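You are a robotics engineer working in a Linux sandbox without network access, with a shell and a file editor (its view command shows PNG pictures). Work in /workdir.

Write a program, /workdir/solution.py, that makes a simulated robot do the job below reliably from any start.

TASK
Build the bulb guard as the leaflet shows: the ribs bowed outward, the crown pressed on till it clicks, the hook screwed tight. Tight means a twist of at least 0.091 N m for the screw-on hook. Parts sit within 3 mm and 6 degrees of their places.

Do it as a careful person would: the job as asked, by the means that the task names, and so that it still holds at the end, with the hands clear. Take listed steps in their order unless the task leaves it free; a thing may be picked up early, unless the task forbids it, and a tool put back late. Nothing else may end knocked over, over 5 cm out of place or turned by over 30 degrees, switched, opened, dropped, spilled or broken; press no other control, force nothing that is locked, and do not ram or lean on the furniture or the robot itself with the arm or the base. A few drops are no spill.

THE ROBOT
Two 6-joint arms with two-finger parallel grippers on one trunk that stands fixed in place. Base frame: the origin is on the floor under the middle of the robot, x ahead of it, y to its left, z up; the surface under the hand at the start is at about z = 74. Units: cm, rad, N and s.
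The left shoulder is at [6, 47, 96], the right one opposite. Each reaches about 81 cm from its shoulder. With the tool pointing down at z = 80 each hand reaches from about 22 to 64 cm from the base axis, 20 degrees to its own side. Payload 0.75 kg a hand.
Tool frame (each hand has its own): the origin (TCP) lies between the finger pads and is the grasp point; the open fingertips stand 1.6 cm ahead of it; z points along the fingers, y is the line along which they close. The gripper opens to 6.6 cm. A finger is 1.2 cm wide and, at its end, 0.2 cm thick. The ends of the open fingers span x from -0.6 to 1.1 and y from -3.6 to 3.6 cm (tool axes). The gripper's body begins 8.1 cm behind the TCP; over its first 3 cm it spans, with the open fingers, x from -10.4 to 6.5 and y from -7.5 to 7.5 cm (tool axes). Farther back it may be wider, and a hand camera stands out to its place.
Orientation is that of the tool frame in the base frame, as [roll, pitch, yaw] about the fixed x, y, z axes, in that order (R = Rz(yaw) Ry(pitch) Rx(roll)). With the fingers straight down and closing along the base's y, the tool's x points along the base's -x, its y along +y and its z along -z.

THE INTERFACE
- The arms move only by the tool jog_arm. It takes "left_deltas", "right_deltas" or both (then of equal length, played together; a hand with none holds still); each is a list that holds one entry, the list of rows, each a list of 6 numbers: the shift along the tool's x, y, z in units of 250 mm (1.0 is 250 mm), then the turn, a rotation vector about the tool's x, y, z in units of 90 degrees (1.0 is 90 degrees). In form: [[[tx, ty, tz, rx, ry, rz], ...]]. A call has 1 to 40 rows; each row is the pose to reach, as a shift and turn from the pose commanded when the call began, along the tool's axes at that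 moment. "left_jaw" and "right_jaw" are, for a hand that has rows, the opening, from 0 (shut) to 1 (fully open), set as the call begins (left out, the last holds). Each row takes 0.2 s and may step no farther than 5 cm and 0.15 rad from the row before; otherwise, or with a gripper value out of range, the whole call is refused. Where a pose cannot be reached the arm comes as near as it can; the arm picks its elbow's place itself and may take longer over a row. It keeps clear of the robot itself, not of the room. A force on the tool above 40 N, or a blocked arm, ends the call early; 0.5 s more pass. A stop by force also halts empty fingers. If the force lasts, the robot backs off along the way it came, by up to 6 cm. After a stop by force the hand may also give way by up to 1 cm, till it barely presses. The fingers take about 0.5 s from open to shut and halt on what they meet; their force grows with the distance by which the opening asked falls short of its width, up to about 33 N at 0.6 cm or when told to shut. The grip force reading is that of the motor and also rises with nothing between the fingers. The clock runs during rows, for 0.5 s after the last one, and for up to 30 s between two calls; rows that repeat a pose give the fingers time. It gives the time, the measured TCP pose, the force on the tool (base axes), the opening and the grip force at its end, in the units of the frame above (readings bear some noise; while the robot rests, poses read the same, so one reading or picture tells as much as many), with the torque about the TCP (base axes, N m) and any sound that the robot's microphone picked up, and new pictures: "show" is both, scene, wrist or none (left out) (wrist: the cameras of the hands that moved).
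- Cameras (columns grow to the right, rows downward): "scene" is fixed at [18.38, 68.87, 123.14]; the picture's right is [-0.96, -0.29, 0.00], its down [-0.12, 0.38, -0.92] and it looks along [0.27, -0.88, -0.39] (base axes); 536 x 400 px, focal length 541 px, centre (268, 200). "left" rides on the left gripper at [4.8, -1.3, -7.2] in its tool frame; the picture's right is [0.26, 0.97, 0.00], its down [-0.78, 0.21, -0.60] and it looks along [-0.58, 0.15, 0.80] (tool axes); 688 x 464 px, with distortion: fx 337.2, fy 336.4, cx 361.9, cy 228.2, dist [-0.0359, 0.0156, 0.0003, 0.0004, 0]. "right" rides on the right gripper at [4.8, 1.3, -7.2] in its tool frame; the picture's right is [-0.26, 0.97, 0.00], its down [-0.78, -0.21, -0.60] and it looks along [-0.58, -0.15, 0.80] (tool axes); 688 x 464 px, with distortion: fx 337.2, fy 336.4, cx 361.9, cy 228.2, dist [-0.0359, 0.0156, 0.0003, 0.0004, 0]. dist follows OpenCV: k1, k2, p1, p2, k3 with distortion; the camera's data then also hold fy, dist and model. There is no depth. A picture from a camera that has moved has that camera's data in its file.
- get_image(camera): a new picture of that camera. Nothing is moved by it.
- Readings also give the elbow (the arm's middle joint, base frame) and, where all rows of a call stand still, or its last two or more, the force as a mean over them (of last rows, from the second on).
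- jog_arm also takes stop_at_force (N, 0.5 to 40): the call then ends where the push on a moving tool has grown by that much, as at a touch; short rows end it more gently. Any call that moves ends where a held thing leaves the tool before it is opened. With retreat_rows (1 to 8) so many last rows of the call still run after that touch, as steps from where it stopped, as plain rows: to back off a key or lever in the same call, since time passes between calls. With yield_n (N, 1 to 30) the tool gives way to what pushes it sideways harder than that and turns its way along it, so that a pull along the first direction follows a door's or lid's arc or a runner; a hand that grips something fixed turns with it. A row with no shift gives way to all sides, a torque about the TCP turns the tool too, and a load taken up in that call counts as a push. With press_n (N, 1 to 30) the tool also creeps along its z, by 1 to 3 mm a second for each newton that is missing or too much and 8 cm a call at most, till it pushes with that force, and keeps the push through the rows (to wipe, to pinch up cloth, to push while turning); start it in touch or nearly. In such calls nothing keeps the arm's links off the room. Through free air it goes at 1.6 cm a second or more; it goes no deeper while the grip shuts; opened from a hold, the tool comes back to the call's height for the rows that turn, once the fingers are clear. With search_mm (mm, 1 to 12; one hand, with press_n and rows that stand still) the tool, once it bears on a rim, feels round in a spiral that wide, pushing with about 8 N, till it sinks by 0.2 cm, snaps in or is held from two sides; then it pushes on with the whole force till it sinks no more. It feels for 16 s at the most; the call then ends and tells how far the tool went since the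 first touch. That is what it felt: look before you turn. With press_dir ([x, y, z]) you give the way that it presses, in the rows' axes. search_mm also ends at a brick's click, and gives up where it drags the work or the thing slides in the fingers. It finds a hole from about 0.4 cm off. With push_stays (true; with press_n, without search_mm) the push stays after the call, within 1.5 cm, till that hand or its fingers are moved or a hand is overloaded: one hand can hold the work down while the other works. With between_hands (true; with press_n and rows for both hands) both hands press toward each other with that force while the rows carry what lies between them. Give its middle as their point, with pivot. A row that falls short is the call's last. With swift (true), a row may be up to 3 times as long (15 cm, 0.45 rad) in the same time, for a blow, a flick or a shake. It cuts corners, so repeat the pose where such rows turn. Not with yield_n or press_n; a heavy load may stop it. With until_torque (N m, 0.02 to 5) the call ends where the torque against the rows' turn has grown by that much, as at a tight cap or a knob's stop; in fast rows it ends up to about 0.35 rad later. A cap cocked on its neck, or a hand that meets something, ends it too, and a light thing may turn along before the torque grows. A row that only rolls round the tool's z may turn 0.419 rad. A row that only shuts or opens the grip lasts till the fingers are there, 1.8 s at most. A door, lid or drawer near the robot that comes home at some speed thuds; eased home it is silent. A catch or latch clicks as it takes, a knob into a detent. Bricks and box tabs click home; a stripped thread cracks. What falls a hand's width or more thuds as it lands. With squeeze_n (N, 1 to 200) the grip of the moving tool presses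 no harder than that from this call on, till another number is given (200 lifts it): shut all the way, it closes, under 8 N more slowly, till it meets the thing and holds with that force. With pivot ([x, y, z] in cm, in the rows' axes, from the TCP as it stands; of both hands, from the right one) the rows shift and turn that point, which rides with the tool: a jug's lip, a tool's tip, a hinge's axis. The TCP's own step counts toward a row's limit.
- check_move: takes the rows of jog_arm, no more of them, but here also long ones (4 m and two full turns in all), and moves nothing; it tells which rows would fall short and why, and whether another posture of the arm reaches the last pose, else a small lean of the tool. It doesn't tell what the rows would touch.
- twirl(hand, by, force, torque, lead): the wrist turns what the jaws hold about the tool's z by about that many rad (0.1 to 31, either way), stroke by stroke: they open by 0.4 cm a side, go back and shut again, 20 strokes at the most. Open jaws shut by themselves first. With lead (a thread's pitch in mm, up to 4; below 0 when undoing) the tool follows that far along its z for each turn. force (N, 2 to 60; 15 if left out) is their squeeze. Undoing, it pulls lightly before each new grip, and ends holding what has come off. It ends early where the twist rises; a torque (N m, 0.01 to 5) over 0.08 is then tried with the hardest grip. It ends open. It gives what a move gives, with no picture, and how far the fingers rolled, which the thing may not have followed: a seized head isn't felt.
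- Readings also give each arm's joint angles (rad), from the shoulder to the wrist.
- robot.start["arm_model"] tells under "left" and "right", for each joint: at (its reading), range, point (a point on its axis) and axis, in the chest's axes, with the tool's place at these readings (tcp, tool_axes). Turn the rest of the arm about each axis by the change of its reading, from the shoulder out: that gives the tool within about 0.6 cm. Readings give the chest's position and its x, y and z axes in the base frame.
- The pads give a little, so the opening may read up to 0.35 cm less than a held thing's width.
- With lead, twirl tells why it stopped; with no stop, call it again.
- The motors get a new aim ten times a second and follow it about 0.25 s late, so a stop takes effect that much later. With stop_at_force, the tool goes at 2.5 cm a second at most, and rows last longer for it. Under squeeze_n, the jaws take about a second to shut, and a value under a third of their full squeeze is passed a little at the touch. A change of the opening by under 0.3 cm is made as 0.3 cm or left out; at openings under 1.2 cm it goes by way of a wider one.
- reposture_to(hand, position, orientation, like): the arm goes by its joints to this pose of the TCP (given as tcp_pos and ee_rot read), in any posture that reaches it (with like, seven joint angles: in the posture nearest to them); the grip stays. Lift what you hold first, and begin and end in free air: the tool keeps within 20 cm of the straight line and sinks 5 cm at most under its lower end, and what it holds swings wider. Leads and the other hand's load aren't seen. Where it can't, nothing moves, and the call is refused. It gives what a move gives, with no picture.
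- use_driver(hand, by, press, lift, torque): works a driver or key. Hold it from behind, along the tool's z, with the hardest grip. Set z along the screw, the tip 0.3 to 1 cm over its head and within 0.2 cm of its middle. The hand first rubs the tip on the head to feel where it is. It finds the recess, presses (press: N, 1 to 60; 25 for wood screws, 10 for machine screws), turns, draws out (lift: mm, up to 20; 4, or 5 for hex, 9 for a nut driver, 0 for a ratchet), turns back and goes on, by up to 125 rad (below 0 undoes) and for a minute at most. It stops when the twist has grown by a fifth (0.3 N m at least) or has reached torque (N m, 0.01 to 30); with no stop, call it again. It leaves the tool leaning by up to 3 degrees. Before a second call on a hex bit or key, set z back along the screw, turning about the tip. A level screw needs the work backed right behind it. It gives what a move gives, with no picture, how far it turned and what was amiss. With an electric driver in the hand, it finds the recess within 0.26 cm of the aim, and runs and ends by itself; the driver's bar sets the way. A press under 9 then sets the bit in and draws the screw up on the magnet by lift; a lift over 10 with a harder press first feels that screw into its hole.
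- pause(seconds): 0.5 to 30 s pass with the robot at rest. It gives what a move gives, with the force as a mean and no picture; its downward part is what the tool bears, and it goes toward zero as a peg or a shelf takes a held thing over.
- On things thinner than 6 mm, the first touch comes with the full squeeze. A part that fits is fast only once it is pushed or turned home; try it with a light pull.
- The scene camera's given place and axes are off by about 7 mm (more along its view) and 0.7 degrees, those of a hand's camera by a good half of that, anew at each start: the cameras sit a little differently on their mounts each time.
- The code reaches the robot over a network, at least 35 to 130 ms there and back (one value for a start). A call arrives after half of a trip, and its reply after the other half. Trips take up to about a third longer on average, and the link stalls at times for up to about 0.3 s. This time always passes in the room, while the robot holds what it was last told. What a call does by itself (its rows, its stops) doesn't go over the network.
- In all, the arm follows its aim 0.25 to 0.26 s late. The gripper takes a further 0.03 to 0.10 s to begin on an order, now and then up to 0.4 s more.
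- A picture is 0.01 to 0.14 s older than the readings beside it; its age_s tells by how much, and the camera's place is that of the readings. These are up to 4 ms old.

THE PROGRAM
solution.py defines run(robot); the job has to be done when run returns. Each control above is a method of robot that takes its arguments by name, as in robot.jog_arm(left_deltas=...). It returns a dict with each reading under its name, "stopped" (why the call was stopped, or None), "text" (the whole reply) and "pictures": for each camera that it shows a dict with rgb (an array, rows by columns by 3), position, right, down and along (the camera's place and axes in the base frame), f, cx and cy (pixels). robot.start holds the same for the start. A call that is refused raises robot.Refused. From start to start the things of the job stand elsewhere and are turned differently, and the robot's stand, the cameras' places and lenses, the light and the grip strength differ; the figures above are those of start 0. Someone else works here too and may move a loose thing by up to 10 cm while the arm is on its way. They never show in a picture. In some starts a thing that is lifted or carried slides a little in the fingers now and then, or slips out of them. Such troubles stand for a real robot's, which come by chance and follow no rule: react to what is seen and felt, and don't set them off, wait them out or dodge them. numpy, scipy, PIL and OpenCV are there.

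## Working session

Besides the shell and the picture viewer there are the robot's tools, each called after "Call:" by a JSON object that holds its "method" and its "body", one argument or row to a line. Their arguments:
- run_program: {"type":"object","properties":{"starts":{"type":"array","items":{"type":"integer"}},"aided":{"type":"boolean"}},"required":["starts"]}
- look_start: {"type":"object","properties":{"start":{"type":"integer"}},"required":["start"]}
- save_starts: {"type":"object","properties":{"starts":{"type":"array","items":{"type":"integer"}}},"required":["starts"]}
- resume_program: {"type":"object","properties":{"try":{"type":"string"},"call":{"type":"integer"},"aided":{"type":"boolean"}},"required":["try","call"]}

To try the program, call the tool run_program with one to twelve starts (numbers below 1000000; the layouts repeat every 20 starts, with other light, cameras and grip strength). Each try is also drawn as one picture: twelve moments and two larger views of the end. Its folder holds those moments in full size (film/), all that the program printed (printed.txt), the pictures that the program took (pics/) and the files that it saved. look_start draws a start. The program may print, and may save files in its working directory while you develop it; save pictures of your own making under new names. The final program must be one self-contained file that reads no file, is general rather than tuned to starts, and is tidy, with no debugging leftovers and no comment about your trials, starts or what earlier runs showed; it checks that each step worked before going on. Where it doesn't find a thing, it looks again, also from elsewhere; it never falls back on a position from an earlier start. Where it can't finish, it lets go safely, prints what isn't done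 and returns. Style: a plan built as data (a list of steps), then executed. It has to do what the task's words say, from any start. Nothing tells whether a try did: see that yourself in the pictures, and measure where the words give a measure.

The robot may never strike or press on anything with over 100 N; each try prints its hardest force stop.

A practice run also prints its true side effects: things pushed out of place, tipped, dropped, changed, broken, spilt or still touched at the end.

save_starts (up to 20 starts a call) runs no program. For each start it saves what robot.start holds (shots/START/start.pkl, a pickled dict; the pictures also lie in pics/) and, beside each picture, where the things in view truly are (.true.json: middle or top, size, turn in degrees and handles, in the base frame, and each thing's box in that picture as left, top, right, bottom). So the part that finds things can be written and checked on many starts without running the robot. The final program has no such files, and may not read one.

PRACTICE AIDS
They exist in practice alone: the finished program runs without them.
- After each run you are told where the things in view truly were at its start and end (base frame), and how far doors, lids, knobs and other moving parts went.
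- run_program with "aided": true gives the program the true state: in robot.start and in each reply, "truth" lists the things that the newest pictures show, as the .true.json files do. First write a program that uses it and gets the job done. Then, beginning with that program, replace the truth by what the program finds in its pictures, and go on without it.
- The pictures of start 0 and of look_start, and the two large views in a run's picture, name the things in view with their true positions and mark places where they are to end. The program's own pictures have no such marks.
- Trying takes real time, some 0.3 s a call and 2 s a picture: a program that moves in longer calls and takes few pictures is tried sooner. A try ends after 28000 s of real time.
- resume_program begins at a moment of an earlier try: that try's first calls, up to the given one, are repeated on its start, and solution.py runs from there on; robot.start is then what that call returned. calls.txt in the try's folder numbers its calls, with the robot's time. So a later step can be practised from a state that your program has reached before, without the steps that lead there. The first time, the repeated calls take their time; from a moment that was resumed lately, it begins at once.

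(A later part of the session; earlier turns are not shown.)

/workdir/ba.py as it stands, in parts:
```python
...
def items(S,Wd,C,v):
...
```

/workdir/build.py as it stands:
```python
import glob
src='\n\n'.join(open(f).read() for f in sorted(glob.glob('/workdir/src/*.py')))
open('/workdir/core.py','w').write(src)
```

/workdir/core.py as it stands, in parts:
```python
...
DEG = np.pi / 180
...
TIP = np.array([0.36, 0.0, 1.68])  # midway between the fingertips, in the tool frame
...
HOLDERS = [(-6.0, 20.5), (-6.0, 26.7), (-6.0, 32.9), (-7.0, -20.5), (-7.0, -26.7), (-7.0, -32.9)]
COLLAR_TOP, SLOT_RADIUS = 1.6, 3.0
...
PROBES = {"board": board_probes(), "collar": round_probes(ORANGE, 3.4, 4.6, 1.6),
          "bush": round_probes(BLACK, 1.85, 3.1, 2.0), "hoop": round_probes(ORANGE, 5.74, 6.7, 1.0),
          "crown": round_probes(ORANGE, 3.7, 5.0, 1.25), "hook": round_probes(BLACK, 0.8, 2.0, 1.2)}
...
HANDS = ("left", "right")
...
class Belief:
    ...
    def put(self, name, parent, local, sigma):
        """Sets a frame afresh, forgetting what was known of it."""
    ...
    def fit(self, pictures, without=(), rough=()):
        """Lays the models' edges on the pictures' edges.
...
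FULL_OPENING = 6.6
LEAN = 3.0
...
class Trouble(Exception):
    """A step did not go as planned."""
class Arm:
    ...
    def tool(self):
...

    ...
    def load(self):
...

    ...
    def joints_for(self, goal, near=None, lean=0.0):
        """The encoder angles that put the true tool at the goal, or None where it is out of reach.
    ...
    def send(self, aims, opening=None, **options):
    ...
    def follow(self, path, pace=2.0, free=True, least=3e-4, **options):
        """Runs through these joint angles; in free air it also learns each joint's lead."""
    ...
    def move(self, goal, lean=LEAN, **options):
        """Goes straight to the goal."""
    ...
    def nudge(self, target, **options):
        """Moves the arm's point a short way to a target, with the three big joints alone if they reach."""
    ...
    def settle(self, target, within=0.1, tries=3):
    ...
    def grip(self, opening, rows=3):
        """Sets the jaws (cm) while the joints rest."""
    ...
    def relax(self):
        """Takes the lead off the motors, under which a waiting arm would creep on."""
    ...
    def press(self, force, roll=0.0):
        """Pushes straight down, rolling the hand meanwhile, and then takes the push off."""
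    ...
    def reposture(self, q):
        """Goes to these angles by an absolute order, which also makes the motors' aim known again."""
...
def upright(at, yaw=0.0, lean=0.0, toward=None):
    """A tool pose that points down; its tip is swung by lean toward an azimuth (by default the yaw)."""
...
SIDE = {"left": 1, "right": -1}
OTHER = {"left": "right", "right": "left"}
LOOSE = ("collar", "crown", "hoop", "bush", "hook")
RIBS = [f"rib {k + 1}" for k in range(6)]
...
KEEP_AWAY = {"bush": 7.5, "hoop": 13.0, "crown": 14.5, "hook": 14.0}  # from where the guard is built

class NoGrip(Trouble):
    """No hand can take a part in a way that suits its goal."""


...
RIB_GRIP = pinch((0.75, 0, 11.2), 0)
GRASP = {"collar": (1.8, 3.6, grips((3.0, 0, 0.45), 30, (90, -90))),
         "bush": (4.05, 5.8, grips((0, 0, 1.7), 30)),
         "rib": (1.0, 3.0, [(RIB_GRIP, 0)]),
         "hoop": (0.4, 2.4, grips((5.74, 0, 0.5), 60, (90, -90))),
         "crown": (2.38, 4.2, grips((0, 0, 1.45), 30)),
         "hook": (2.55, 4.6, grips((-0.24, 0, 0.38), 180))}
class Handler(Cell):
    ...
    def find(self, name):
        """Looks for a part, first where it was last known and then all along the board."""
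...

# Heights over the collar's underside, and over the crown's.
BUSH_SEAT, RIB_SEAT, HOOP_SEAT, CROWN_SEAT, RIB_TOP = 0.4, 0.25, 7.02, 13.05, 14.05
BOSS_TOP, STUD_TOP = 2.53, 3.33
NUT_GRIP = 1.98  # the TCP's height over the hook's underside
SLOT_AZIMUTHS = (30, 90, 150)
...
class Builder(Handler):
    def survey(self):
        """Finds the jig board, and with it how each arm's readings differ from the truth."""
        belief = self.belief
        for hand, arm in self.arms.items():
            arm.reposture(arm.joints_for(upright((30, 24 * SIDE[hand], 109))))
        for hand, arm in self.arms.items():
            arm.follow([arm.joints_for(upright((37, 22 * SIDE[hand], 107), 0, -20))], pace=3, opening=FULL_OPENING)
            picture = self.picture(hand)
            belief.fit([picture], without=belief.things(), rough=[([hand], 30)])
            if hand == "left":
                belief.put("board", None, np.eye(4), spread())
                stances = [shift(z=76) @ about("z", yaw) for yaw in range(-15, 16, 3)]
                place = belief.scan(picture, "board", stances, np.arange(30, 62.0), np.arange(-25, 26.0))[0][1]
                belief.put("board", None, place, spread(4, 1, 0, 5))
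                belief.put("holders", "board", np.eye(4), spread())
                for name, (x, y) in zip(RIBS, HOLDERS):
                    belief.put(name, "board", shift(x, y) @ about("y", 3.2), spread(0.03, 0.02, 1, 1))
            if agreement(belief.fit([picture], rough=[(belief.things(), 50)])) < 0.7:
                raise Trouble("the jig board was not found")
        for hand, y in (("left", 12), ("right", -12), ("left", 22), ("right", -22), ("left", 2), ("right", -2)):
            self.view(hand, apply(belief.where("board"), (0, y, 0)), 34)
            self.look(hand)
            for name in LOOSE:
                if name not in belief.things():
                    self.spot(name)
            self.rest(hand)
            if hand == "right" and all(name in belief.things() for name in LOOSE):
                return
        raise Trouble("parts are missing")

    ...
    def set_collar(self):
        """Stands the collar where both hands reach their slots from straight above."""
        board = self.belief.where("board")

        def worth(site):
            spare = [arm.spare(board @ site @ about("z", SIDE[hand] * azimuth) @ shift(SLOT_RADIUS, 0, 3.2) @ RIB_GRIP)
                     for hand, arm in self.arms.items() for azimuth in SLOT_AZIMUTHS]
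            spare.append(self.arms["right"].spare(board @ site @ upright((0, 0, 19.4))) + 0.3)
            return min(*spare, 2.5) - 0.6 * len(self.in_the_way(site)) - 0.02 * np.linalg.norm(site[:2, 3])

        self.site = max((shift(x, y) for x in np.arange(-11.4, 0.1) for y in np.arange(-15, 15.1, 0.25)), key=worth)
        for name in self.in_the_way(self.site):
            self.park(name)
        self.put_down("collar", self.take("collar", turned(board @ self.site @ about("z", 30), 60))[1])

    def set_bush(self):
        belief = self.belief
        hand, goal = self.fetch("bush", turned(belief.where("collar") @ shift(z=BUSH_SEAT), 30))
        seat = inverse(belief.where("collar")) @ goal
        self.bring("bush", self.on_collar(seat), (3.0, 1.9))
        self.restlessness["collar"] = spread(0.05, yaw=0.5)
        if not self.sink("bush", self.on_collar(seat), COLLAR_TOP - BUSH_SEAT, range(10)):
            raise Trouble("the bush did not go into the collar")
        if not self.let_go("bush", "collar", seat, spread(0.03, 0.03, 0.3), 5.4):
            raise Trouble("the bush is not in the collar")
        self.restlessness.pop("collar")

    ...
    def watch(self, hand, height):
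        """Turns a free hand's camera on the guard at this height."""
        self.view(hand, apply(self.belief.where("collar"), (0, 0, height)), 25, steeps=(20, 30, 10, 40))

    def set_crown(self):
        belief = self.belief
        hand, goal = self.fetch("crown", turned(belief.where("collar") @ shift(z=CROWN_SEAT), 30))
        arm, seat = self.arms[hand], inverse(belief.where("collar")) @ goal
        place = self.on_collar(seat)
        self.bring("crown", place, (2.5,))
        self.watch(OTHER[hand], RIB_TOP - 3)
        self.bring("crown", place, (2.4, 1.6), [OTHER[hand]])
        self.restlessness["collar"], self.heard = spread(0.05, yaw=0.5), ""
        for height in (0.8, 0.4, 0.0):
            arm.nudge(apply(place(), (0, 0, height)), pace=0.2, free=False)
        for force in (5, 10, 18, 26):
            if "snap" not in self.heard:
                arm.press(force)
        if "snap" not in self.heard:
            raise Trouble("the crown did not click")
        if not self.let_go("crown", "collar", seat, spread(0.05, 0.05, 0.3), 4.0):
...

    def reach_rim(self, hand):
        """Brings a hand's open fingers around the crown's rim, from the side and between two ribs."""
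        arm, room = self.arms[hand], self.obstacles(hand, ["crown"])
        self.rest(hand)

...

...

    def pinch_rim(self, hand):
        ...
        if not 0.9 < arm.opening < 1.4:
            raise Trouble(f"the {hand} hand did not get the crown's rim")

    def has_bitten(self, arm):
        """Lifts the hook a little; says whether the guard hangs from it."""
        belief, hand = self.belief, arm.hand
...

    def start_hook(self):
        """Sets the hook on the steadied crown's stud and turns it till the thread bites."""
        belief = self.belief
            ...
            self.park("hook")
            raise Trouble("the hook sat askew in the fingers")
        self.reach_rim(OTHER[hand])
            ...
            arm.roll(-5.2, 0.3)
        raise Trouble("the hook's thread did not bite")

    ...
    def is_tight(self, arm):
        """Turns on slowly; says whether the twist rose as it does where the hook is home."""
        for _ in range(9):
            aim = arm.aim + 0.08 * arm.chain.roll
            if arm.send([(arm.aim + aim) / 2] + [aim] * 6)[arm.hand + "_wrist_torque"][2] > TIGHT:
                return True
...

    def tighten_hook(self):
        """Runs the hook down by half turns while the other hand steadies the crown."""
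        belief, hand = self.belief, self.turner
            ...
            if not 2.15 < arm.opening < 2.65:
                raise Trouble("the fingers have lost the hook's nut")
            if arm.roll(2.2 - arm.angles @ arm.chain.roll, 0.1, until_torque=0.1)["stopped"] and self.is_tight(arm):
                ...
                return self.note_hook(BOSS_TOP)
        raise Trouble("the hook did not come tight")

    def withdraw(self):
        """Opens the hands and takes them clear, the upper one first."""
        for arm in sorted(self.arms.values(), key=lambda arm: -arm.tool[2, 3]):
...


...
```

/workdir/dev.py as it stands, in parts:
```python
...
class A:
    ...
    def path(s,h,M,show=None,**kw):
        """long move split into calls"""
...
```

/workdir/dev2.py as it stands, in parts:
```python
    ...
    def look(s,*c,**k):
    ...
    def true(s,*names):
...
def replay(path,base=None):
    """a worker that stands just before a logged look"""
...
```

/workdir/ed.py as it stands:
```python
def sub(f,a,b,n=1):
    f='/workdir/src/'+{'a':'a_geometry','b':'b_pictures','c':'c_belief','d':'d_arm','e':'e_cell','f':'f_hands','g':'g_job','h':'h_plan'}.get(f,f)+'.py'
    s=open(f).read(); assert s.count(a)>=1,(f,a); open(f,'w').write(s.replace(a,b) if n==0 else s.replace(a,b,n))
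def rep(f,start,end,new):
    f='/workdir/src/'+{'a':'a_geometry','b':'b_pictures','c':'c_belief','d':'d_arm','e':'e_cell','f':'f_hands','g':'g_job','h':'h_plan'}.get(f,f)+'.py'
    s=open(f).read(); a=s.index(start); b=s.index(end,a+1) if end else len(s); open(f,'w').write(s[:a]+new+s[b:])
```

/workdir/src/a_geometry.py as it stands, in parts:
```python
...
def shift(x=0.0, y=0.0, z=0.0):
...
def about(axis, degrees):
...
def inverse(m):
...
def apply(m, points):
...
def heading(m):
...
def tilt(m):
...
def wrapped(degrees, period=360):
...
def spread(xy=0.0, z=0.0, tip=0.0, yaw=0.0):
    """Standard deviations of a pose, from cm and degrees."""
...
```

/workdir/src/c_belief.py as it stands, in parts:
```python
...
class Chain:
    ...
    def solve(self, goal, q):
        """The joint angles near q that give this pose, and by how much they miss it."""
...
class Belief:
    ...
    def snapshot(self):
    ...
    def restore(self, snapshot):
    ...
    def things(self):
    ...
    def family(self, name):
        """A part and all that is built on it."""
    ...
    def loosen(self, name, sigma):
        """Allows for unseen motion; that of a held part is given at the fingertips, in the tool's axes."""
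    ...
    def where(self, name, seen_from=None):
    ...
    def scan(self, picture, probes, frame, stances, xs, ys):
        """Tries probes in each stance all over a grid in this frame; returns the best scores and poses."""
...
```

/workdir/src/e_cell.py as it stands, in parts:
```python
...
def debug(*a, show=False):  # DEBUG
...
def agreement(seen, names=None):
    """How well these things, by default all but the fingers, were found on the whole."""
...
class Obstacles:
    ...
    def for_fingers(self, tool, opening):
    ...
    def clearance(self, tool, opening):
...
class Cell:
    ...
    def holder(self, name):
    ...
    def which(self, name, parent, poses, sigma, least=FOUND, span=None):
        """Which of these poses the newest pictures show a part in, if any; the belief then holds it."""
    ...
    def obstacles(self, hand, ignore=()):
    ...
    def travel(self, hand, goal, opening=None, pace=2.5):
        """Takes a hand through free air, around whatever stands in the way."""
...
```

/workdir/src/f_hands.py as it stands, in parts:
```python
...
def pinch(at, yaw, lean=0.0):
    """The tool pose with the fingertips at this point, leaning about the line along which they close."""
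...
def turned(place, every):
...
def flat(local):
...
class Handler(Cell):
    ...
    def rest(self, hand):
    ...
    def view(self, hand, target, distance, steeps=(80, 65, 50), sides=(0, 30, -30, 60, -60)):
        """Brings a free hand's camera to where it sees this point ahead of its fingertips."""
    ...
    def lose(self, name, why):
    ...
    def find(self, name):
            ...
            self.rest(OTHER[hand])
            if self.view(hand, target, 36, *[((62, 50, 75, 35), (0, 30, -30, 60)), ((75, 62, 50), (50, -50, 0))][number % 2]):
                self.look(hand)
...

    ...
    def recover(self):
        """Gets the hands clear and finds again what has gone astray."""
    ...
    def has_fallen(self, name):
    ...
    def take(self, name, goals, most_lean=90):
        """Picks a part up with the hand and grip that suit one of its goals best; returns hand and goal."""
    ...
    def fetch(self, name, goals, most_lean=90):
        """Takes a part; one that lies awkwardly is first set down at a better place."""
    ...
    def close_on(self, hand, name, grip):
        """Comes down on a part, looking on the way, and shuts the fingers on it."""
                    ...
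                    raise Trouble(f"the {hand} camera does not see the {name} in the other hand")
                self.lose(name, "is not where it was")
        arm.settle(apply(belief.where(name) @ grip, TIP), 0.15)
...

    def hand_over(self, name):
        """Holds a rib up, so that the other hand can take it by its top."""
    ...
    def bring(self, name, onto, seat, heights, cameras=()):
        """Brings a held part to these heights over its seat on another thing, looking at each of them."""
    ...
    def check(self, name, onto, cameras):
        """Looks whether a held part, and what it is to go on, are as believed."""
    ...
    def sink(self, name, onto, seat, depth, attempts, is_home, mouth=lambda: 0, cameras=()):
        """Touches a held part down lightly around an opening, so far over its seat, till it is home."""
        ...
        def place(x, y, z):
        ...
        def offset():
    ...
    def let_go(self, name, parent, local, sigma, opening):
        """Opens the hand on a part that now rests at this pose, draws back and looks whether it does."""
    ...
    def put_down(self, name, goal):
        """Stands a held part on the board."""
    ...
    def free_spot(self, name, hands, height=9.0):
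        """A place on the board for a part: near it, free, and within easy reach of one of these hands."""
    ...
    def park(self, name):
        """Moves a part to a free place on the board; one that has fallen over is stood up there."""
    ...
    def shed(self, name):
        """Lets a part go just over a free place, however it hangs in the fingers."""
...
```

```bash
cd /workdir; cat > src/g_job.py <<'EOF'
# ---------------------------------------------------------------- the job

# Heights over the collar's underside, and over the crown's.
BUSH_SEAT, RIB_SEAT, HOOP_SEAT, CROWN_SEAT, RIB_TOP = 0.4, 0.25, 7.02, 13.05, 14.05
BOSS_TOP, STUD_TOP = 2.53, 3.33
NUT_GRIP = 1.9  # the TCP's height over the hook's underside
SLOT_AZIMUTHS = (30, 90, 150, 210)  # in the order in which the left hand fills them; the right one mirrors it
PITCH = 0.14
RIM_GRIPS = [about("z", gap) @ shift(3.6, 0, 0.62) @ about("z", askew) @ about("x", side) @ pinch((0, 0, 0), 0, -90)
             for gap in range(30, 360, 60) for askew in (0, 12, -12, 24, -24) for side in (90, -90)]
JOSTLED, PINCHED = spread(0.05, yaw=0.5), spread(0.1, 0.05, 0.7, 1)
TIGHT = 0.21  # N m as read at the wrist, where some of it is friction


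def is_seated(offset):
    return offset[2] < 0.25


class Builder(Handler):
    def __init__(self, robot):
        super().__init__(robot)
        self.clicked, self.turner, self.rim = False, None, None

    def find_board(self):
        """Finds the jig board, and with it how each arm's readings differ from the truth."""
        belief = self.belief
        for hand, arm in self.arms.items():
            arm.reposture(arm.joints_for(upright((30, 24 * SIDE[hand], 109))))
        before = belief.snapshot()
        for (x, y, z), hands in itertools.product([(37, 22, 107), (34, 16, 110), (41, 26, 108)], (HANDS, HANDS[::-1])):
            for hand in hands:
                arm = self.arms[hand]
                arm.follow([arm.joints_for(upright((x, y * SIDE[hand], z), 0, -20))], pace=3, opening=FULL_OPENING)
                arm.relax()
                picture = self.picture(hand)
                belief.fit([picture], without=belief.things(), rough=[([hand], 30)])
                if hand == hands[0]:
                    stances = [shift(z=76) @ about("z", yaw) for yaw in range(-15, 16, 3)]
                    grid = np.arange(30, 62.0), np.arange(-25, 26.0)
                    belief.put("board", None, belief.scan(picture, PROBES["board"], None, stances, *grid)[0][1],
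                               spread(4, 1, 0, 5))
                    belief.put("holders", "board", np.eye(4), spread())
                    for name, spot in zip(RIBS, HOLDERS):
                        self.haunts[name] = {"board": shift(*spot) @ about("y", 3.2)}
                        belief.put(name, "board", self.haunts[name]["board"], spread(0.03, 0.02, 1, 1))
                if agreement(belief.fit([picture], rough=[(belief.things(), 50)])) < 0.7:
                    belief.restore(before)
                    break
            else:
                return
        raise Trouble("the jig board was not found")

    def survey(self):
        belief = self.belief
        if "board" not in belief.things():
            self.find_board()
        for hand, y in (("left", 12), ("right", -12), ("left", 22), ("right", -22)):
            if self.view(hand, apply(belief.where("board"), (0, y, 0)), 34):
                self.look(hand)
                for name in LOOSE:
                    if name not in belief.things():
                        self.spot(name)
                self.rest(hand)
            if hand == "right" and not belief.missing:
                return
        self.recover()

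    def in_the_way(self, site):
        return [name for name, distance in KEEP_AWAY.items() if self.belief.parent[name] == "board"
                and np.linalg.norm(self.belief.where(name, "board")[:2, 3] - site[:2, 3]) < distance]

    def set_collar(self):
        """Stands the collar where both hands reach their slots from straight above."""
        board = self.belief.where("board")

        def worth(site):
            spare = [arm.spare(board @ site @ about("z", SIDE[hand] * azimuth) @ shift(SLOT_RADIUS, 0, 3.2) @ RIB_GRIP)
                     for hand, arm in self.arms.items() for azimuth in SLOT_AZIMUTHS[:3]]
            spare.append(self.arms["right"].spare(board @ site @ upright((0, 0, 19.4))) + 0.3)
            return min(*spare, 2.5) - 0.6 * len(self.in_the_way(site)) - 0.02 * np.linalg.norm(site[:2, 3])

        if not self.holder("collar"):
            self.site = max((shift(x, y) for x in np.arange(-11.4, 0.1) for y in np.arange(-15, 15.1, 0.25)), key=worth)
            for name in sorted(self.in_the_way(self.site) + [arm.load for arm in self.arms.values() if arm.load],
                               key=lambda name: not self.holder(name)):
                if self.holder(name) or name in self.in_the_way(self.site):
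                    self.park(name)
        self.put_down("collar", self.take("collar", turned(board @ self.site @ about("z", 30), 60))[1])
        self.restlessness["collar"] = JOSTLED

    def is_fitted(self, name):
        return self.belief.parent[name] == "collar"

    def seat_for(self, name, onto, seats, most_lean=90):
        """Fetches a part; returns the hand and the seat, of those on the other thing, that suits its grip."""
        goals = [self.belief.where(onto) @ seat for seat in seats]
        hand, goal = self.fetch(name, goals, most_lean)
        return hand, next(seat for seat, other in zip(seats, goals) if other is goal)

    def set_bush(self):
        if self.is_fitted("bush"):
            return
        _, seat = self.seat_for("bush", "collar", turned(shift(z=BUSH_SEAT), 30))
        self.bring("bush", "collar", seat, (3.0, 1.9))
        if not self.sink("bush", "collar", seat, COLLAR_TOP - BUSH_SEAT, range(10), is_seated):
            raise Trouble("the bush did not go into the collar")
        self.let_go("bush", "collar", seat, spread(0.03, 0.03, 0.3), 5.4)

    def seat_of(self, rib):
        return about("z", 60 * round(heading(self.belief.where(rib, "collar")) / 60)) @ shift(SLOT_RADIUS, 0, RIB_SEAT)

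    def free_slot(self, hand):
        """The seat in the next empty slot on this hand's side."""
        taken = [heading(self.seat_of(rib)) for rib in RIBS if self.is_fitted(rib)]
        for azimuth in SLOT_AZIMUTHS + (270, 330):
            turn = 60 * round((SIDE[hand] * azimuth - heading(self.belief.where("collar"))) / 60)
            if all(abs(wrapped(turn - other)) > 30 for other in taken):
                return about("z", turn) @ shift(SLOT_RADIUS, 0, RIB_SEAT)

    def set_rib(self, name):
        belief = self.belief
        if self.is_fitted(name):
            return
        if self.has_fallen(name):
            self.take(name, [belief.where(name)])
            self.hand_over(name)
        seat = self.free_slot(self.holder(name) or max(HANDS, key=lambda hand: SIDE[hand] * belief.where(name)[1, 3]))
        hand, _ = self.take(name, [belief.where("collar") @ seat])
        arm = self.arms[hand]
        for attempts in np.split(np.arange(24), 3):
            # Against plain wood the camera sees exactly where the rib's foot hangs.
            hanging = self.free_spot(name, [hand], 16) @ about("z", heading(belief.where(name, "board"))) @ shift(z=3)
            self.travel(hand, hanging @ belief.where(hand, name))
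            belief.loosen(name, spread(0.05, 0.1, 1, 0.3))
            self.check(name, "board", ())
            self.bring(name, "collar", seat, (3.0, 2.1))
            if self.sink(name, "collar", seat, COLLAR_TOP - RIB_SEAT, attempts, is_seated):
                self.draw_collar_back(name, seat)
                return self.let_go(name, "collar", seat @ about("y", 2.7), spread(0.03, 0.03, 1.5, 1.5), 1.9)
            arm.move(shift(z=1.8) @ arm.tool, pace=0.7)
        raise Trouble(f"the {name} did not go into its slot")

    def draw_collar_back(self, rib, seat):
        """Slides the collar back to its site by the rib that the hand still holds in it."""
        belief, arm = self.belief, self.arms[self.holder(rib)]
        stray = np.r_[(belief.where("board") @ self.site - belief.where("collar"))[:2, 3], 0]
        if 0.8 < np.linalg.norm(stray) < 3:
            arm.move(shift(*stray) @ arm.tool, pace=0.3, free=False)
            belief.put("collar", "board", flat(belief.where(rib, "board") @ inverse(seat)), spread(0.2, yaw=2))
            arm.nudge((belief.where("collar") @ seat)[:3, 3] - (0, 0, 0.1), pace=0.2, free=False)
            self.check(rib, "collar", ())
            debug("drawn", stray, belief.where(rib, "collar")[:3, 3] - seat[:3, 3], (belief.where("board") @ self.site - belief.where("collar"))[:2, 3])  # DEBUG

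    def set_hoop(self):
        belief = self.belief
        if self.is_fitted("hoop"):
            return
        hand, over = self.seat_for("hoop", "collar", turned(shift(z=RIB_TOP - 0.8) @ about("z", 30), 60))
        x, y = (over @ belief.where(hand, "hoop"))[:2, 3]
        seat = about("z", heading(over) - wrapped(np.arctan2(y, x) / DEG - 30, 60)) @ shift(z=HOOP_SEAT)
        self.bring("hoop", "collar", seat, np.array([RIB_TOP + 1.5, 12.2, 10.8, 10.0]) - HOOP_SEAT)
        for name in RIBS:
            belief.put(name, "collar", self.seat_of(name) @ about("y", 0.7), spread(0.03, 0.03, 1.5, 1.5))
        self.let_go("hoop", "collar", seat, spread(0.1, 0.15, 1.5), 1.0)

    def watch(self, hand, height):
        """Turns a free hand's camera on the guard at this height."""
        if not self.view(hand, apply(self.belief.where("collar"), (0, 0, height)), 25, steeps=(20, 30, 10, 40, 50)):
            raise Trouble(f"the {hand} camera cannot see the guard")

    def set_crown(self):
        belief = self.belief
        if self.clicked:
            return
        hand, seat = self.seat_for("crown", "collar", turned(shift(z=CROWN_SEAT), 30))
        arm, cameras = self.arms[hand], [OTHER[hand]]

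        def rib_tops():
            return np.mean([apply(inverse(seat) @ belief.local[rib], (0.48, 0, 13.8))[:2] for rib in RIBS], 0)

        self.bring("crown", "collar", seat, (2.6,))
        self.watch(OTHER[hand], RIB_TOP - 3)
        self.restlessness.update({rib: spread(tip=0.4) for rib in RIBS})
        self.bring("crown", "collar", seat, (2.5, 1.8), cameras)
        self.heard = ""
        if not self.sink("crown", "collar", seat, RIB_TOP - CROWN_SEAT, range(8),
                         lambda offset: offset[2] < 0.65 and np.linalg.norm(offset[:2]) < 0.35, rib_tops, cameras):
            raise Trouble("the crown did not go over the ribs' tips")
        for force in (5, 10, 18, 26):
            if "snap" not in self.heard:
                arm.press(force)
                debug("crown press", force, self.heard, (inverse(seat) @ belief.where("crown", "collar"))[:3, 3])  # DEBUG
        if "snap" not in self.heard:
            raise Trouble("the crown did not click")
        self.clicked = True
        for rib in RIBS:
            belief.put(rib, "collar", self.seat_of(rib), spread(0.03, 0.03, 0.5, 1))
            self.restlessness.pop(rib)
        belief.loosen("collar", 3 * JOSTLED)
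        self.let_go("crown", "collar", seat, spread(0.05, 0.05, 0.3), 4.0)

    def reach_rim(self, hand):
        """Brings a hand's open fingers around the crown's rim, from the side and between two ribs."""
        belief, arm = self.belief, self.arms[hand]
        self.rest(hand)
        room = self.obstacles(hand, ["crown"])

        def worth(grip):
            tools = [belief.where("collar") @ grip @ shift(z=back) for back in (0, -5)]
            angles = [arm.joints_for(tool) for tool in tools]
            if any(q is None for q in angles):
                return -np.inf
            return (min(*map(arm.room, angles), 2) + min(*map(room.for_body, tools), 3)
                    + 2 * min(room.for_fingers(tools[0], 2.8), 1) - 0.3 * abs(angles[0][3]))

        self.rim = max((shift(*belief.local["crown"][:3, 3]) @ grip for grip in RIM_GRIPS), key=worth)
        self.travel(hand, belief.where("collar") @ self.rim @ shift(z=-5), 2.8)
        for back in (2, 0):
            if not self.look(*HANDS).get("collar", False):
                self.lose("collar", "is not where it was")
            arm.move(belief.where("collar") @ self.rim @ shift(z=-back), pace=1.0)
        self.restlessness["collar"] = PINCHED

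    def pinch_rim(self, hand):
        arm = self.arms[hand]
        self.look(*HANDS)
        arm.settle(apply(self.belief.where("collar") @ self.rim, TIP), 0.12)
        arm.grip(0.0, rows=5)
        if not 0.9 < arm.opening < 1.4:
            raise Trouble(f"the {hand} hand did not get the crown's rim")

    def has_bitten(self, arm):
        """Lifts the hook a little; says whether the guard hangs from it."""
        belief, hand = self.belief, arm.hand
        self.arms[OTHER[hand]].grip(3.2)
        self.look(*HANDS)
        standing, hanging, low = belief.where("collar", "board"), belief.where("collar", hand), belief.where("hook")[:3, 3]
        gap = belief.where("hook", "crown")[2, 3]
        arm.settle(low + [0, 0, 0.65], 0.2)
        rise = belief.where("hook")[2, 3] - low[2]
        self.pictures = [self.picture(camera) for camera in HANDS]
        seen = self.which("collar", "board", [standing, belief.where(hand, "board") @ hanging], spread(0.15, 0.15, 1, 1))
        debug("pull", seen, rise, gap, belief.where("hook", "crown")[2, 3], show=True)  # DEBUG
        if seen is None or belief.where("hook", "crown")[2, 3] - gap > rise / 2:
            return False
        arm.settle(low, 0.15)
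        belief.put("collar", "board", flat(standing), spread(0.2, 0.1, 1, 2))
        return True

    def straighten_hook(self, hand):
        """Sets a hook down again that does not lie along the axis about which the hand rolls."""
        held = self.belief.where("hook", hand)
        if np.linalg.norm(held[:2, 3] - (0.1, 0)) > 0.3 or tilt(held) < 175:
            debug("askew", held[:3, 3], tilt(held), show=True)  # DEBUG
            self.recover()
            self.rest(OTHER[hand])
            self.park("hook")
            raise Trouble("the hook sat askew in the fingers")

    def start_hook(self):
        """Sets the hook on the steadied crown's stud and turns it till the thread bites."""
        belief = self.belief
        hand, seat = self.seat_for("hook", "crown", turned(shift(z=STUD_TOP - 1.5), 30), most_lean=0)
        arm = self.arms[hand]
        self.straighten_hook(hand)
        roll = arm.chain.solve(belief.where("crown") @ seat @ belief.where(hand, "hook"), arm.angles)[0] @ arm.chain.roll
        seat = seat @ shift(z=1.5) @ about("z", (roll + 2.6) / DEG)
        self.bring("hook", "crown", seat, (1.8,))
        self.reach_rim(OTHER[hand])
        for _ in range(4):
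            self.pinch_rim(OTHER[hand])
            self.bring("hook", "crown", seat, (0.9,), [OTHER[hand]])
            self.straighten_hook(hand)
            self.sink("hook", "crown", seat, 0.0, range(3),
                      lambda offset: offset[2] < 0.15 and np.linalg.norm(offset[:2]) < 0.2, cameras=[OTHER[hand]])
            arm.press(4, roll=5.2)
            self.look(*HANDS)
            debug("rolled", (inverse(seat) @ belief.where("hook", "crown"))[:3, 3], tilt(belief.where("hook", "crown")), self.heard)  # DEBUG
            if self.has_bitten(arm):
                self.turner = hand
                self.restlessness.pop("hook")
                return self.note_hook(STUD_TOP - PITCH / 2, belief.where("hook", hand))
            arm.roll(-5.2, 0.3)
        raise Trouble("the hook's thread did not bite")

    def note_hook(self, height, held):
        turn = about("z", heading(self.belief.where(self.turner, "crown") @ held))
        self.belief.put("hook", "crown", shift(z=height) @ turn, spread(0.02, 0.1, 0.3, 8))

    def is_tight(self, arm):
        """Turns on slowly; says whether the twist rose as it does where the hook is home."""
        for _ in range(9):
            aim = arm.aim + 0.08 * arm.chain.roll
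            if arm.send([(arm.aim + aim) / 2] + [aim] * 6)[arm.hand + "_wrist_torque"][2] > TIGHT:
                return True
        return False

    def tighten_hook(self):
        """Runs the hook down by half turns while the other hand steadies the crown."""
        belief, hand = self.belief, self.turner
        arm, grasp = self.arms[hand], GRASP["hook"]
        if arm.opening > grasp.widest:
            self.close_on(hand, "hook", max((grip for grip, lean in grasp.grips if not lean),
                                            key=lambda grip: (belief.where("hook", hand) @ grip)[0, 0]))
            self.reach_rim(OTHER[hand])
        self.pinch_rim(OTHER[hand])
        standing = flat(belief.where("collar", "board")) @ shift(*belief.local["crown"][:3, 3])
        height = belief.local["hook"][2, 3]
        for stroke in range(18):
            if arm.angles @ arm.chain.roll > 1.0:
                arm.grip(5.0)
                arm.roll(-np.pi, 0.4)
                self.look(hand)
                nut = [apply(crown, (0, 0, height + NUT_GRIP - PITCH / 4))
                       for crown in (belief.where("crown"), belief.where("board") @ standing)]
                arm.settle(np.mean(nut, 0) + arm.tool[:3, :3] @ TIP, 0.15)
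                arm.grip(0.0, rows=4)
                height = max(height - PITCH / 2, BOSS_TOP)
            if not grasp.narrowest < arm.opening < grasp.widest:
                raise Trouble("the fingers have lost the hook's nut")
            held = belief.where("hook", hand)
            stopped = arm.roll(2.2 - arm.angles @ arm.chain.roll, 0.1, until_torque=0.1)["stopped"]
            if stopped and self.is_tight(arm):
                debug("strokes", stroke, arm.opening, show=True)  # DEBUG
                return self.note_hook(BOSS_TOP, held)
            self.note_hook(height, held)
        raise Trouble("the hook did not come tight")

    def withdraw(self):
        """Opens the hands and takes them clear, the upper one first."""
        for arm in sorted(self.arms.values(), key=lambda arm: -arm.tool[2, 3]):
            if arm.load:
                self.shed(arm.load)
            arm.grip(arm.opening + 2.5)
            if self.obstacles(arm.hand).clearance(arm.tool, arm.opening) < 2.5:
                arm.move(arm.tool @ shift(z=-5.5), 5 * LEAN, pace=1.0)
            self.rest(arm.hand)

    def inspect(self):
        """Looks whether the guard stands on the board with every part in its place."""
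        belief, shown = self.belief, set()
        belief.put("collar", "board", flat(belief.local["collar"]), spread(0.3, yaw=3))
        self.restlessness["collar"] = JOSTLED
        for hand in HANDS:
            if self.view(hand, apply(belief.where("collar"), (0, 0, 9)), 30, steeps=(35, 45, 25, 55)):
                shown |= {name for name, right in self.look(hand).items() if right}
                debug("inspect", {n: round(float(v[0]), 2) for n, v in self.seen.items()}, belief.local["hook"][2, 3])  # DEBUG
                self.rest(hand)
            if shown >= set(belief.family("collar")):
                return
        raise Trouble("not seen in place: " + ", ".join(sorted(set(belief.family("collar")) - shown)))
EOF
cat > src/h_plan.py <<'EOF'
# ---------------------------------------------------------------- the plan

PLAN = [
    ("find the jig board and the parts", Builder.survey),
    ("stand the collar within reach of both hands", Builder.set_collar),
    ("seat the bush in the collar", Builder.set_bush),
    *[(f"stand {name} in a slot, bowed outward", Builder.set_rib, name) for name in RIBS],
    ("lower the hoop over the ribs", Builder.set_hoop),
    ("press the crown on till it clicks", Builder.set_crown),
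    ("start the hook on the crown's stud", Builder.start_hook),
    ("screw the hook tight", Builder.tighten_hook),
    ("take the hands clear", Builder.withdraw),
    ("look the finished guard over", Builder.inspect),
]
TRIES = 6


def carry_out(builder, text, action, *arguments):
    """Does one step of the plan, recovering and trying again where it goes wrong."""
    for attempt in range(TRIES):
        try:
            if attempt:
                builder.recover()
            action(builder, *arguments)
            return True
        except (Trouble, builder.robot.Refused) as trouble:
            print(f"{text}: {trouble}")
    return False
EOF
python3 build.py; cat > t15.py <<'EOF'
# spot() on the logged survey pictures
from dev2 import *
import glob,re,time
for d in sorted(glob.glob('runs/045_start*')):
    st=int(re.search(r'start(\d+)',d)[1])
    fs=sorted(glob.glob(d+'/l*.pkl'))[:2]
    tr=json.load(open(glob.glob(f'shots/{st%20}/pics/*scene.true.json')[0]))
    tr=tr['things'] if isinstance(tr,dict) else tr
    hook=[t for t in tr if 'hook' in t['name']][0]
    out=[]
    for f in fs:
        w=replay(f); w.belief=w.post
        for n in LOOSE:
            if n in w.belief.things(): continue
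            t=time.time(); ok=w.spot(n)
            if ok: out.append((n,round(time.time()-t,1)))
            if ok and n=='hook': out.append((round(heading(w.belief.where(n))),hook.get('yaw',hook.get('turn'))))
    print(st,out)
EOF
python3 t15.py; ls shots/3 shots/3/pics
```

```text
23 [('collar', 10.3), ('crown', 0.3), ('hoop', 0.4), ('bush', 0.7), ('hook', 4.6), (90, -91.0)]
24 [('collar', 9.4), ('crown', 0.5), ('hoop', 0.6), ('bush', 0.7), ('hook', 4.3), (94, -89.0)]
26 [('collar', 9.5), ('crown', 0.4), ('hoop', 0.4), ('bush', 0.4), ('hook', 5.2), (94, -89.0)]
27 [('collar', 9.1), ('crown', 0.5), ('hoop', 0.4), ('bush', 0.5), ('hook', 6.4), (-92, -92.0)]
28 [('collar', 12.0), ('crown', 0.4), ('hoop', 0.5), ('bush', 0.7), ('hook', 6.4), (88, -92.0)]
29 [('collar', 10.8), ('crown', 0.4), ('hoop', 0.4), ('bush', 0.5), ('hook', 10.5), (-90, -89.0), ('hook', 4.5), (90, -89.0)]
30 [('collar', 10.2), ('crown', 0.3), ('hoop', 0.4), ('bush', 0.4), ('hook', 4.4), (91, -90.0)]
32 [('collar', 4.5), ('crown', 0.3), ('hoop', 0.4), ('bush', 0.5), ('crown', 0.4), ('hook', 4.5), (92, -90.0)]
34 [('collar', 7.5), ('crown', 0.4), ('hoop', 0.5), ('bush', 0.6), ('crown', 0.4), ('hook', 4.3), (95, -88.0)]
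35 [('collar', 4.6), ('crown', 0.4), ('hoop', 0.4), ('bush', 0.5), ('hook', 4.3), (95, -89.0)]
37 [('collar', 5.3), ('crown', 0.5), ('hoop', 0.6), ('bush', 0.6), ('hook', 5.7), (92, -88.0)]
39 [('collar', 12.9), ('crown', 0.4), ('hoop', 0.4), ('bush', 0.4), ('hook', 5.0), (89, -91.0)]
shots/3:
pics
start.pkl

shots/3/pics:
000_left.json
000_left.png
000_left.true.json
000_right.json
000_right.png
000_right.true.json
000_scene.json
000_scene.png
000_scene.true.json
```

```bash
cd /workdir; cat > /tmp/e3.py <<'EOF'
import sys; sys.path.insert(0,'/workdir')
from ed import *
sub('g','''        belief = self.belief
        hand, seat = self.seat_for("hook"''','''        belief = self.belief
        if not self.holder("hook"):
            self.find("hook")
            debug("hook yaw", heading(belief.where("hook", "board")))  # DEBUG
        hand, seat = self.seat_for("hook"''')
sub('f','''            if self.view(hand, target, 36, *[((62, 50, 75, 35), (0, 30, -30, 60)), ((75, 62, 50), (50, -50, 0))][number % 2]):''',
'''            if self.view(hand, target, *VANTAGES[number % 2]):''')
sub('f','''class NoGrip''','''VANTAGES = [(30, (58, 48, 70, 35), (0, 30, -30, 60)), (36, (75, 62, 50), (50, -50, 0))]  # distance, steeps, sides


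class NoGrip''')
sub('f','built\n\n\nVANT','built\nVANT')
EOF
python3 /tmp/e3.py; python3 build.py; python3 -m pyflakes core.py 2>&1 | head
```

```text
python3.13: No module named pyflakes
```

Call:
{"method": "run_program", "body": {
  "starts": [40,41,50]
}}

```text
start 40: the program ran to its end; ended at 1235 s after 680 calls; force stops 0; side effects: none; picture: runs/046_start40/film.png
truly, at the start (base frame, cm): guard collar middle [44.0, -8.2, 76.9], turned -93.0 degrees; holder bush middle [37.1, 5.1, 77.3], turned -93.0 degrees; curved guard rib middle [40.6, 12.5, 82.9], turned -3.0 degrees; curved guard rib middle [40.9, 18.7, 82.9], turned -3.0 degrees; curved guard rib middle [41.2, 24.9, 82.9], turned -3.0 degrees; curved guard rib middle [37.7, -28.4, 82.9], turned -3.0 degrees; curved guard rib middle [37.5, -34.6, 82.9], turned -3.0 degrees; curved guard rib middle [37.2, -40.8, 82.9], turned -3.0 degrees; guard hoop middle [52.3, 10.4, 76.8], turned -93.0 degrees; guard crown middle [51.7, -25.6, 77.7], turned -93.0 degrees; screw-on hook middle [36.4, -20.4, 78.9], turned -93.0 degrees; bulb guard jig board middle [44.0, -8.2, 75.6], turned -93.0 degrees
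truly, at the end (base frame, cm): guard collar middle [33.8, 0.7, 76.9], turned -107.0 degrees; holder bush middle [33.8, 0.7, 77.7], turned -107.0 degrees; curved guard rib middle [38.0, 1.8, 83.2], turned 15.0 degrees; curved guard rib middle [35.1, 4.9, 83.2], turned 74.0 degrees; curved guard rib middle [30.8, 3.9, 83.2], turned 133.0 degrees; curved guard rib middle [36.7, -2.5, 83.2], turned -47.0 degrees; curved guard rib middle [32.5, -3.4, 83.2], turned -107.0 degrees; curved guard rib middle [29.5, -0.3, 83.2], turned -166.0 degrees; guard hoop middle [33.8, 0.7, 83.8], turned -112.0 degrees; guard crown middle [33.8, 0.7, 90.8], turned -105.0 degrees; screw-on hook middle [33.8, 0.8, 94.3], turned 27.0 degrees; bulb guard jig board middle [44.0, -8.2, 75.6], turned -93.0 degrees
M0@18 stand the collar within reach of both hands: the collar is not where it was
found collar board [ 8.56 -3.84  0.  ] 0.0 view 0
M1@51 M2@92 M3@138 M4@212 M5@283 M6@341 M7@381 M8@426 M9@465    call 509 jog_arm None {'heard': 'snap'}
M10@515 found hook board [ -7.02 -12.52   0.  ] 0.0 view 0
pull 1 0.71 3.09 3.11
M11@576    call 662 jog_arm stopped in row 14 (right hand): the torque grew by the amount asked; c=m {}
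strokes 10 2.48
M12@667 M13@674 M14@680

start 41: the program ran to its end; ended at 1375 s after 675 calls; force stops 0; side effects: none; picture: runs/046_start41/film.png
truly, at the start (base frame, cm): guard collar middle [49.2, -0.9, 76.9], turned -90.0 degrees; holder bush middle [41.6, 12.0, 77.3], turned -90.0 degrees; curved guard rib middle [44.8, 19.5, 82.9], turned 0.0 degrees; curved guard rib middle [44.8, 25.7, 82.9], turned 0.0 degrees; curved guard rib middle [44.7, 31.9, 82.9], turned 0.0 degrees; curved guard rib middle [44.0, -21.5, 82.9], turned 0.0 degrees; curved guard rib middle [44.1, -27.7, 82.9], turned 0.0 degrees; curved guard rib middle [44.1, -33.9, 82.9], turned 0.0 degrees; guard hoop middle [56.6, 18.1, 76.8], turned -90.0 degrees; guard crown middle [57.8, -17.9, 77.7], turned -90.0 degrees; screw-on hook middle [42.3, -13.5, 78.9], turned -90.0 degrees; bulb guard jig board middle [49.2, -0.9, 75.6], turned -90.0 degrees
truly, at the end (base frame, cm): guard collar middle [38.0, 0.5, 76.9], turned -102.0 degrees; holder bush middle [38.0, 0.5, 77.7], turned -132.0 degrees; curved guard rib middle [42.1, 1.8, 83.2], turned 16.0 degrees; curved guard rib middle [38.9, 4.8, 83.2], turned 78.0 degrees; curved guard rib middle [34.8, 3.4, 83.2], turned 139.0 degrees; curved guard rib middle [41.2, -2.4, 83.2], turned -44.0 degrees; curved guard rib middle [37.1, -3.8, 83.2], turned -102.0 degrees; curved guard rib middle [34.2, -0.8, 83.3], turned -162.0 degrees; guard hoop middle [37.9, 0.5, 83.8], turned -158.0 degrees; guard crown middle [38.0, 0.5, 90.8], turned -101.0 degrees; screw-on hook middle [38.0, 0.5, 94.3], turned -166.0 degrees
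M0@18 M1@49 M2@93 M3@132 M4@176 M5@232 M6@272 M7@324 M8@383 M9@415    call 468 jog_arm None {'heard': 'snap'}
M10@474 found hook board [ -7.02 -12.52   0.  ] 0.0 view 0
pull 1 0.51 3.07 3.07
M11@565    call 656 jog_arm stopped in row 11 (right hand): the torque grew by the amount asked; c=m {}
strokes 10 2.37
M12@662 M13@669 M14@675

start 50: the program ran to its end; ended at 1401 s after 791 calls; force stops 0; side effects: none; picture: runs/046_start50/film.png
truly, at the start (base frame, cm): guard collar middle [49.7, 1.3, 76.9], turned -90.0 degrees; holder bush middle [42.2, 14.3, 77.3], turned -90.0 degrees; curved guard rib middle [45.4, 21.8, 82.9], turned 0.0 degrees; curved guard rib middle [45.4, 28.0, 82.9], turned 0.0 degrees; curved guard rib middle [45.5, 34.2, 82.9], turned 0.0 degrees; curved guard rib middle [44.3, -19.2, 82.9], turned 0.0 degrees; curved guard rib middle [44.3, -25.4, 82.9], turned 0.0 degrees; curved guard rib middle [44.3, -31.6, 82.9], turned 0.0 degrees; guard hoop middle [57.2, 20.3, 76.8], turned -90.0 degrees; guard crown middle [58.1, -15.7, 77.7], turned -90.0 degrees; screw-on hook middle [42.6, -11.2, 78.9], turned -90.0 degrees; bulb guard jig board middle [49.7, 1.3, 75.6], turned -90.0 degrees
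truly, at the end (base frame, cm): guard collar middle [39.4, 2.1, 76.9], turned -88.0 degrees; holder bush middle [39.5, 2.0, 77.7], turned 92.0 degrees; curved guard rib middle [43.0, 4.3, 83.2], turned 32.0 degrees; curved guard rib middle [39.3, 6.3, 83.2], turned 92.0 degrees; curved guard rib middle [35.6, 4.1, 83.2], turned 152.0 degrees; curved guard rib middle [43.2, -0.1, 83.2], turned -30.0 degrees; curved guard rib middle [39.6, -2.0, 83.3], turned -88.0 degrees; curved guard rib middle [36.0, -0.1, 83.3], turned -148.0 degrees; guard hoop middle [39.6, 2.4, 83.8], turned -140.0 degrees; guard crown middle [39.4, 2.1, 90.8], turned -61.0 degrees; screw-on hook middle [49.8, -10.9, 78.9], turned 30.0 degrees; bulb guard jig board middle [49.7, 1.3, 75.6], turned -90.0 degrees; bulb guard leaflet middle [80.0, -0.3, 87.3], turned -100.0 degrees
M0@18 M1@80 M2@116 M3@155 M4@194 trace rib 3 left True 0.97 [-0.22 -0.18 -0.34 -0.83  1.08  0.53] call 227
M5@246 M6@297 M7@350 trace rib 6 right True 0.91 [ 0.13  0.2  -0.37  0.95 -0.53  0.03] call 392
M8@407 M9@455 trace crown right True 0.97 [ 0.03  0.02 -0.43  0.43 -0.86  0.6 ] call 497
press the crown on till it clicks: the collar is not where it was
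found collar board [-11.63  -1.39   0.  ] 0.0 view 2
press the crown on till it clicks: the crown did not click
trace crown right True 0.98 [-0.39 -0.2   0.33 -5.39 10.42 -1.07] call 545
   call 583 jog_arm None {'heard': 'snap'}
M10@589 found hook board [ -0.21 -11.55   0.  ] 0.0 view 0
start the hook on the crown's stud: no hand has a grip on the hook
found hook board [  0.16 -12.38   0.  ] 0.0 view 0
trace hook right True 0.9 [ 0.03 -0.04  0.05  0.26  1.21 16.55] call 646
start the hook on the crown's stud: no hand has a grip on the hook
found hook board [  0.34 -12.16   0.  ] 0.0 view 0
start the hook on the crown's stud: no hand has a grip on the hook
found hook board [  0.04 -12.38   0.  ] 0.0 view 0
start the hook on the crown's stud: no hand has a grip on the hook
found hook board [  0.29 -12.17   0.  ] 0.0 view 0
start the hook on the crown's stud: no hand has a grip on the hook
found hook board [  0.1  -12.38   0.  ] 0.0 view 0
start the hook on the crown's stud: no hand has a grip on the hook
M11@791 FAILED start the hook on the crown's stud
```

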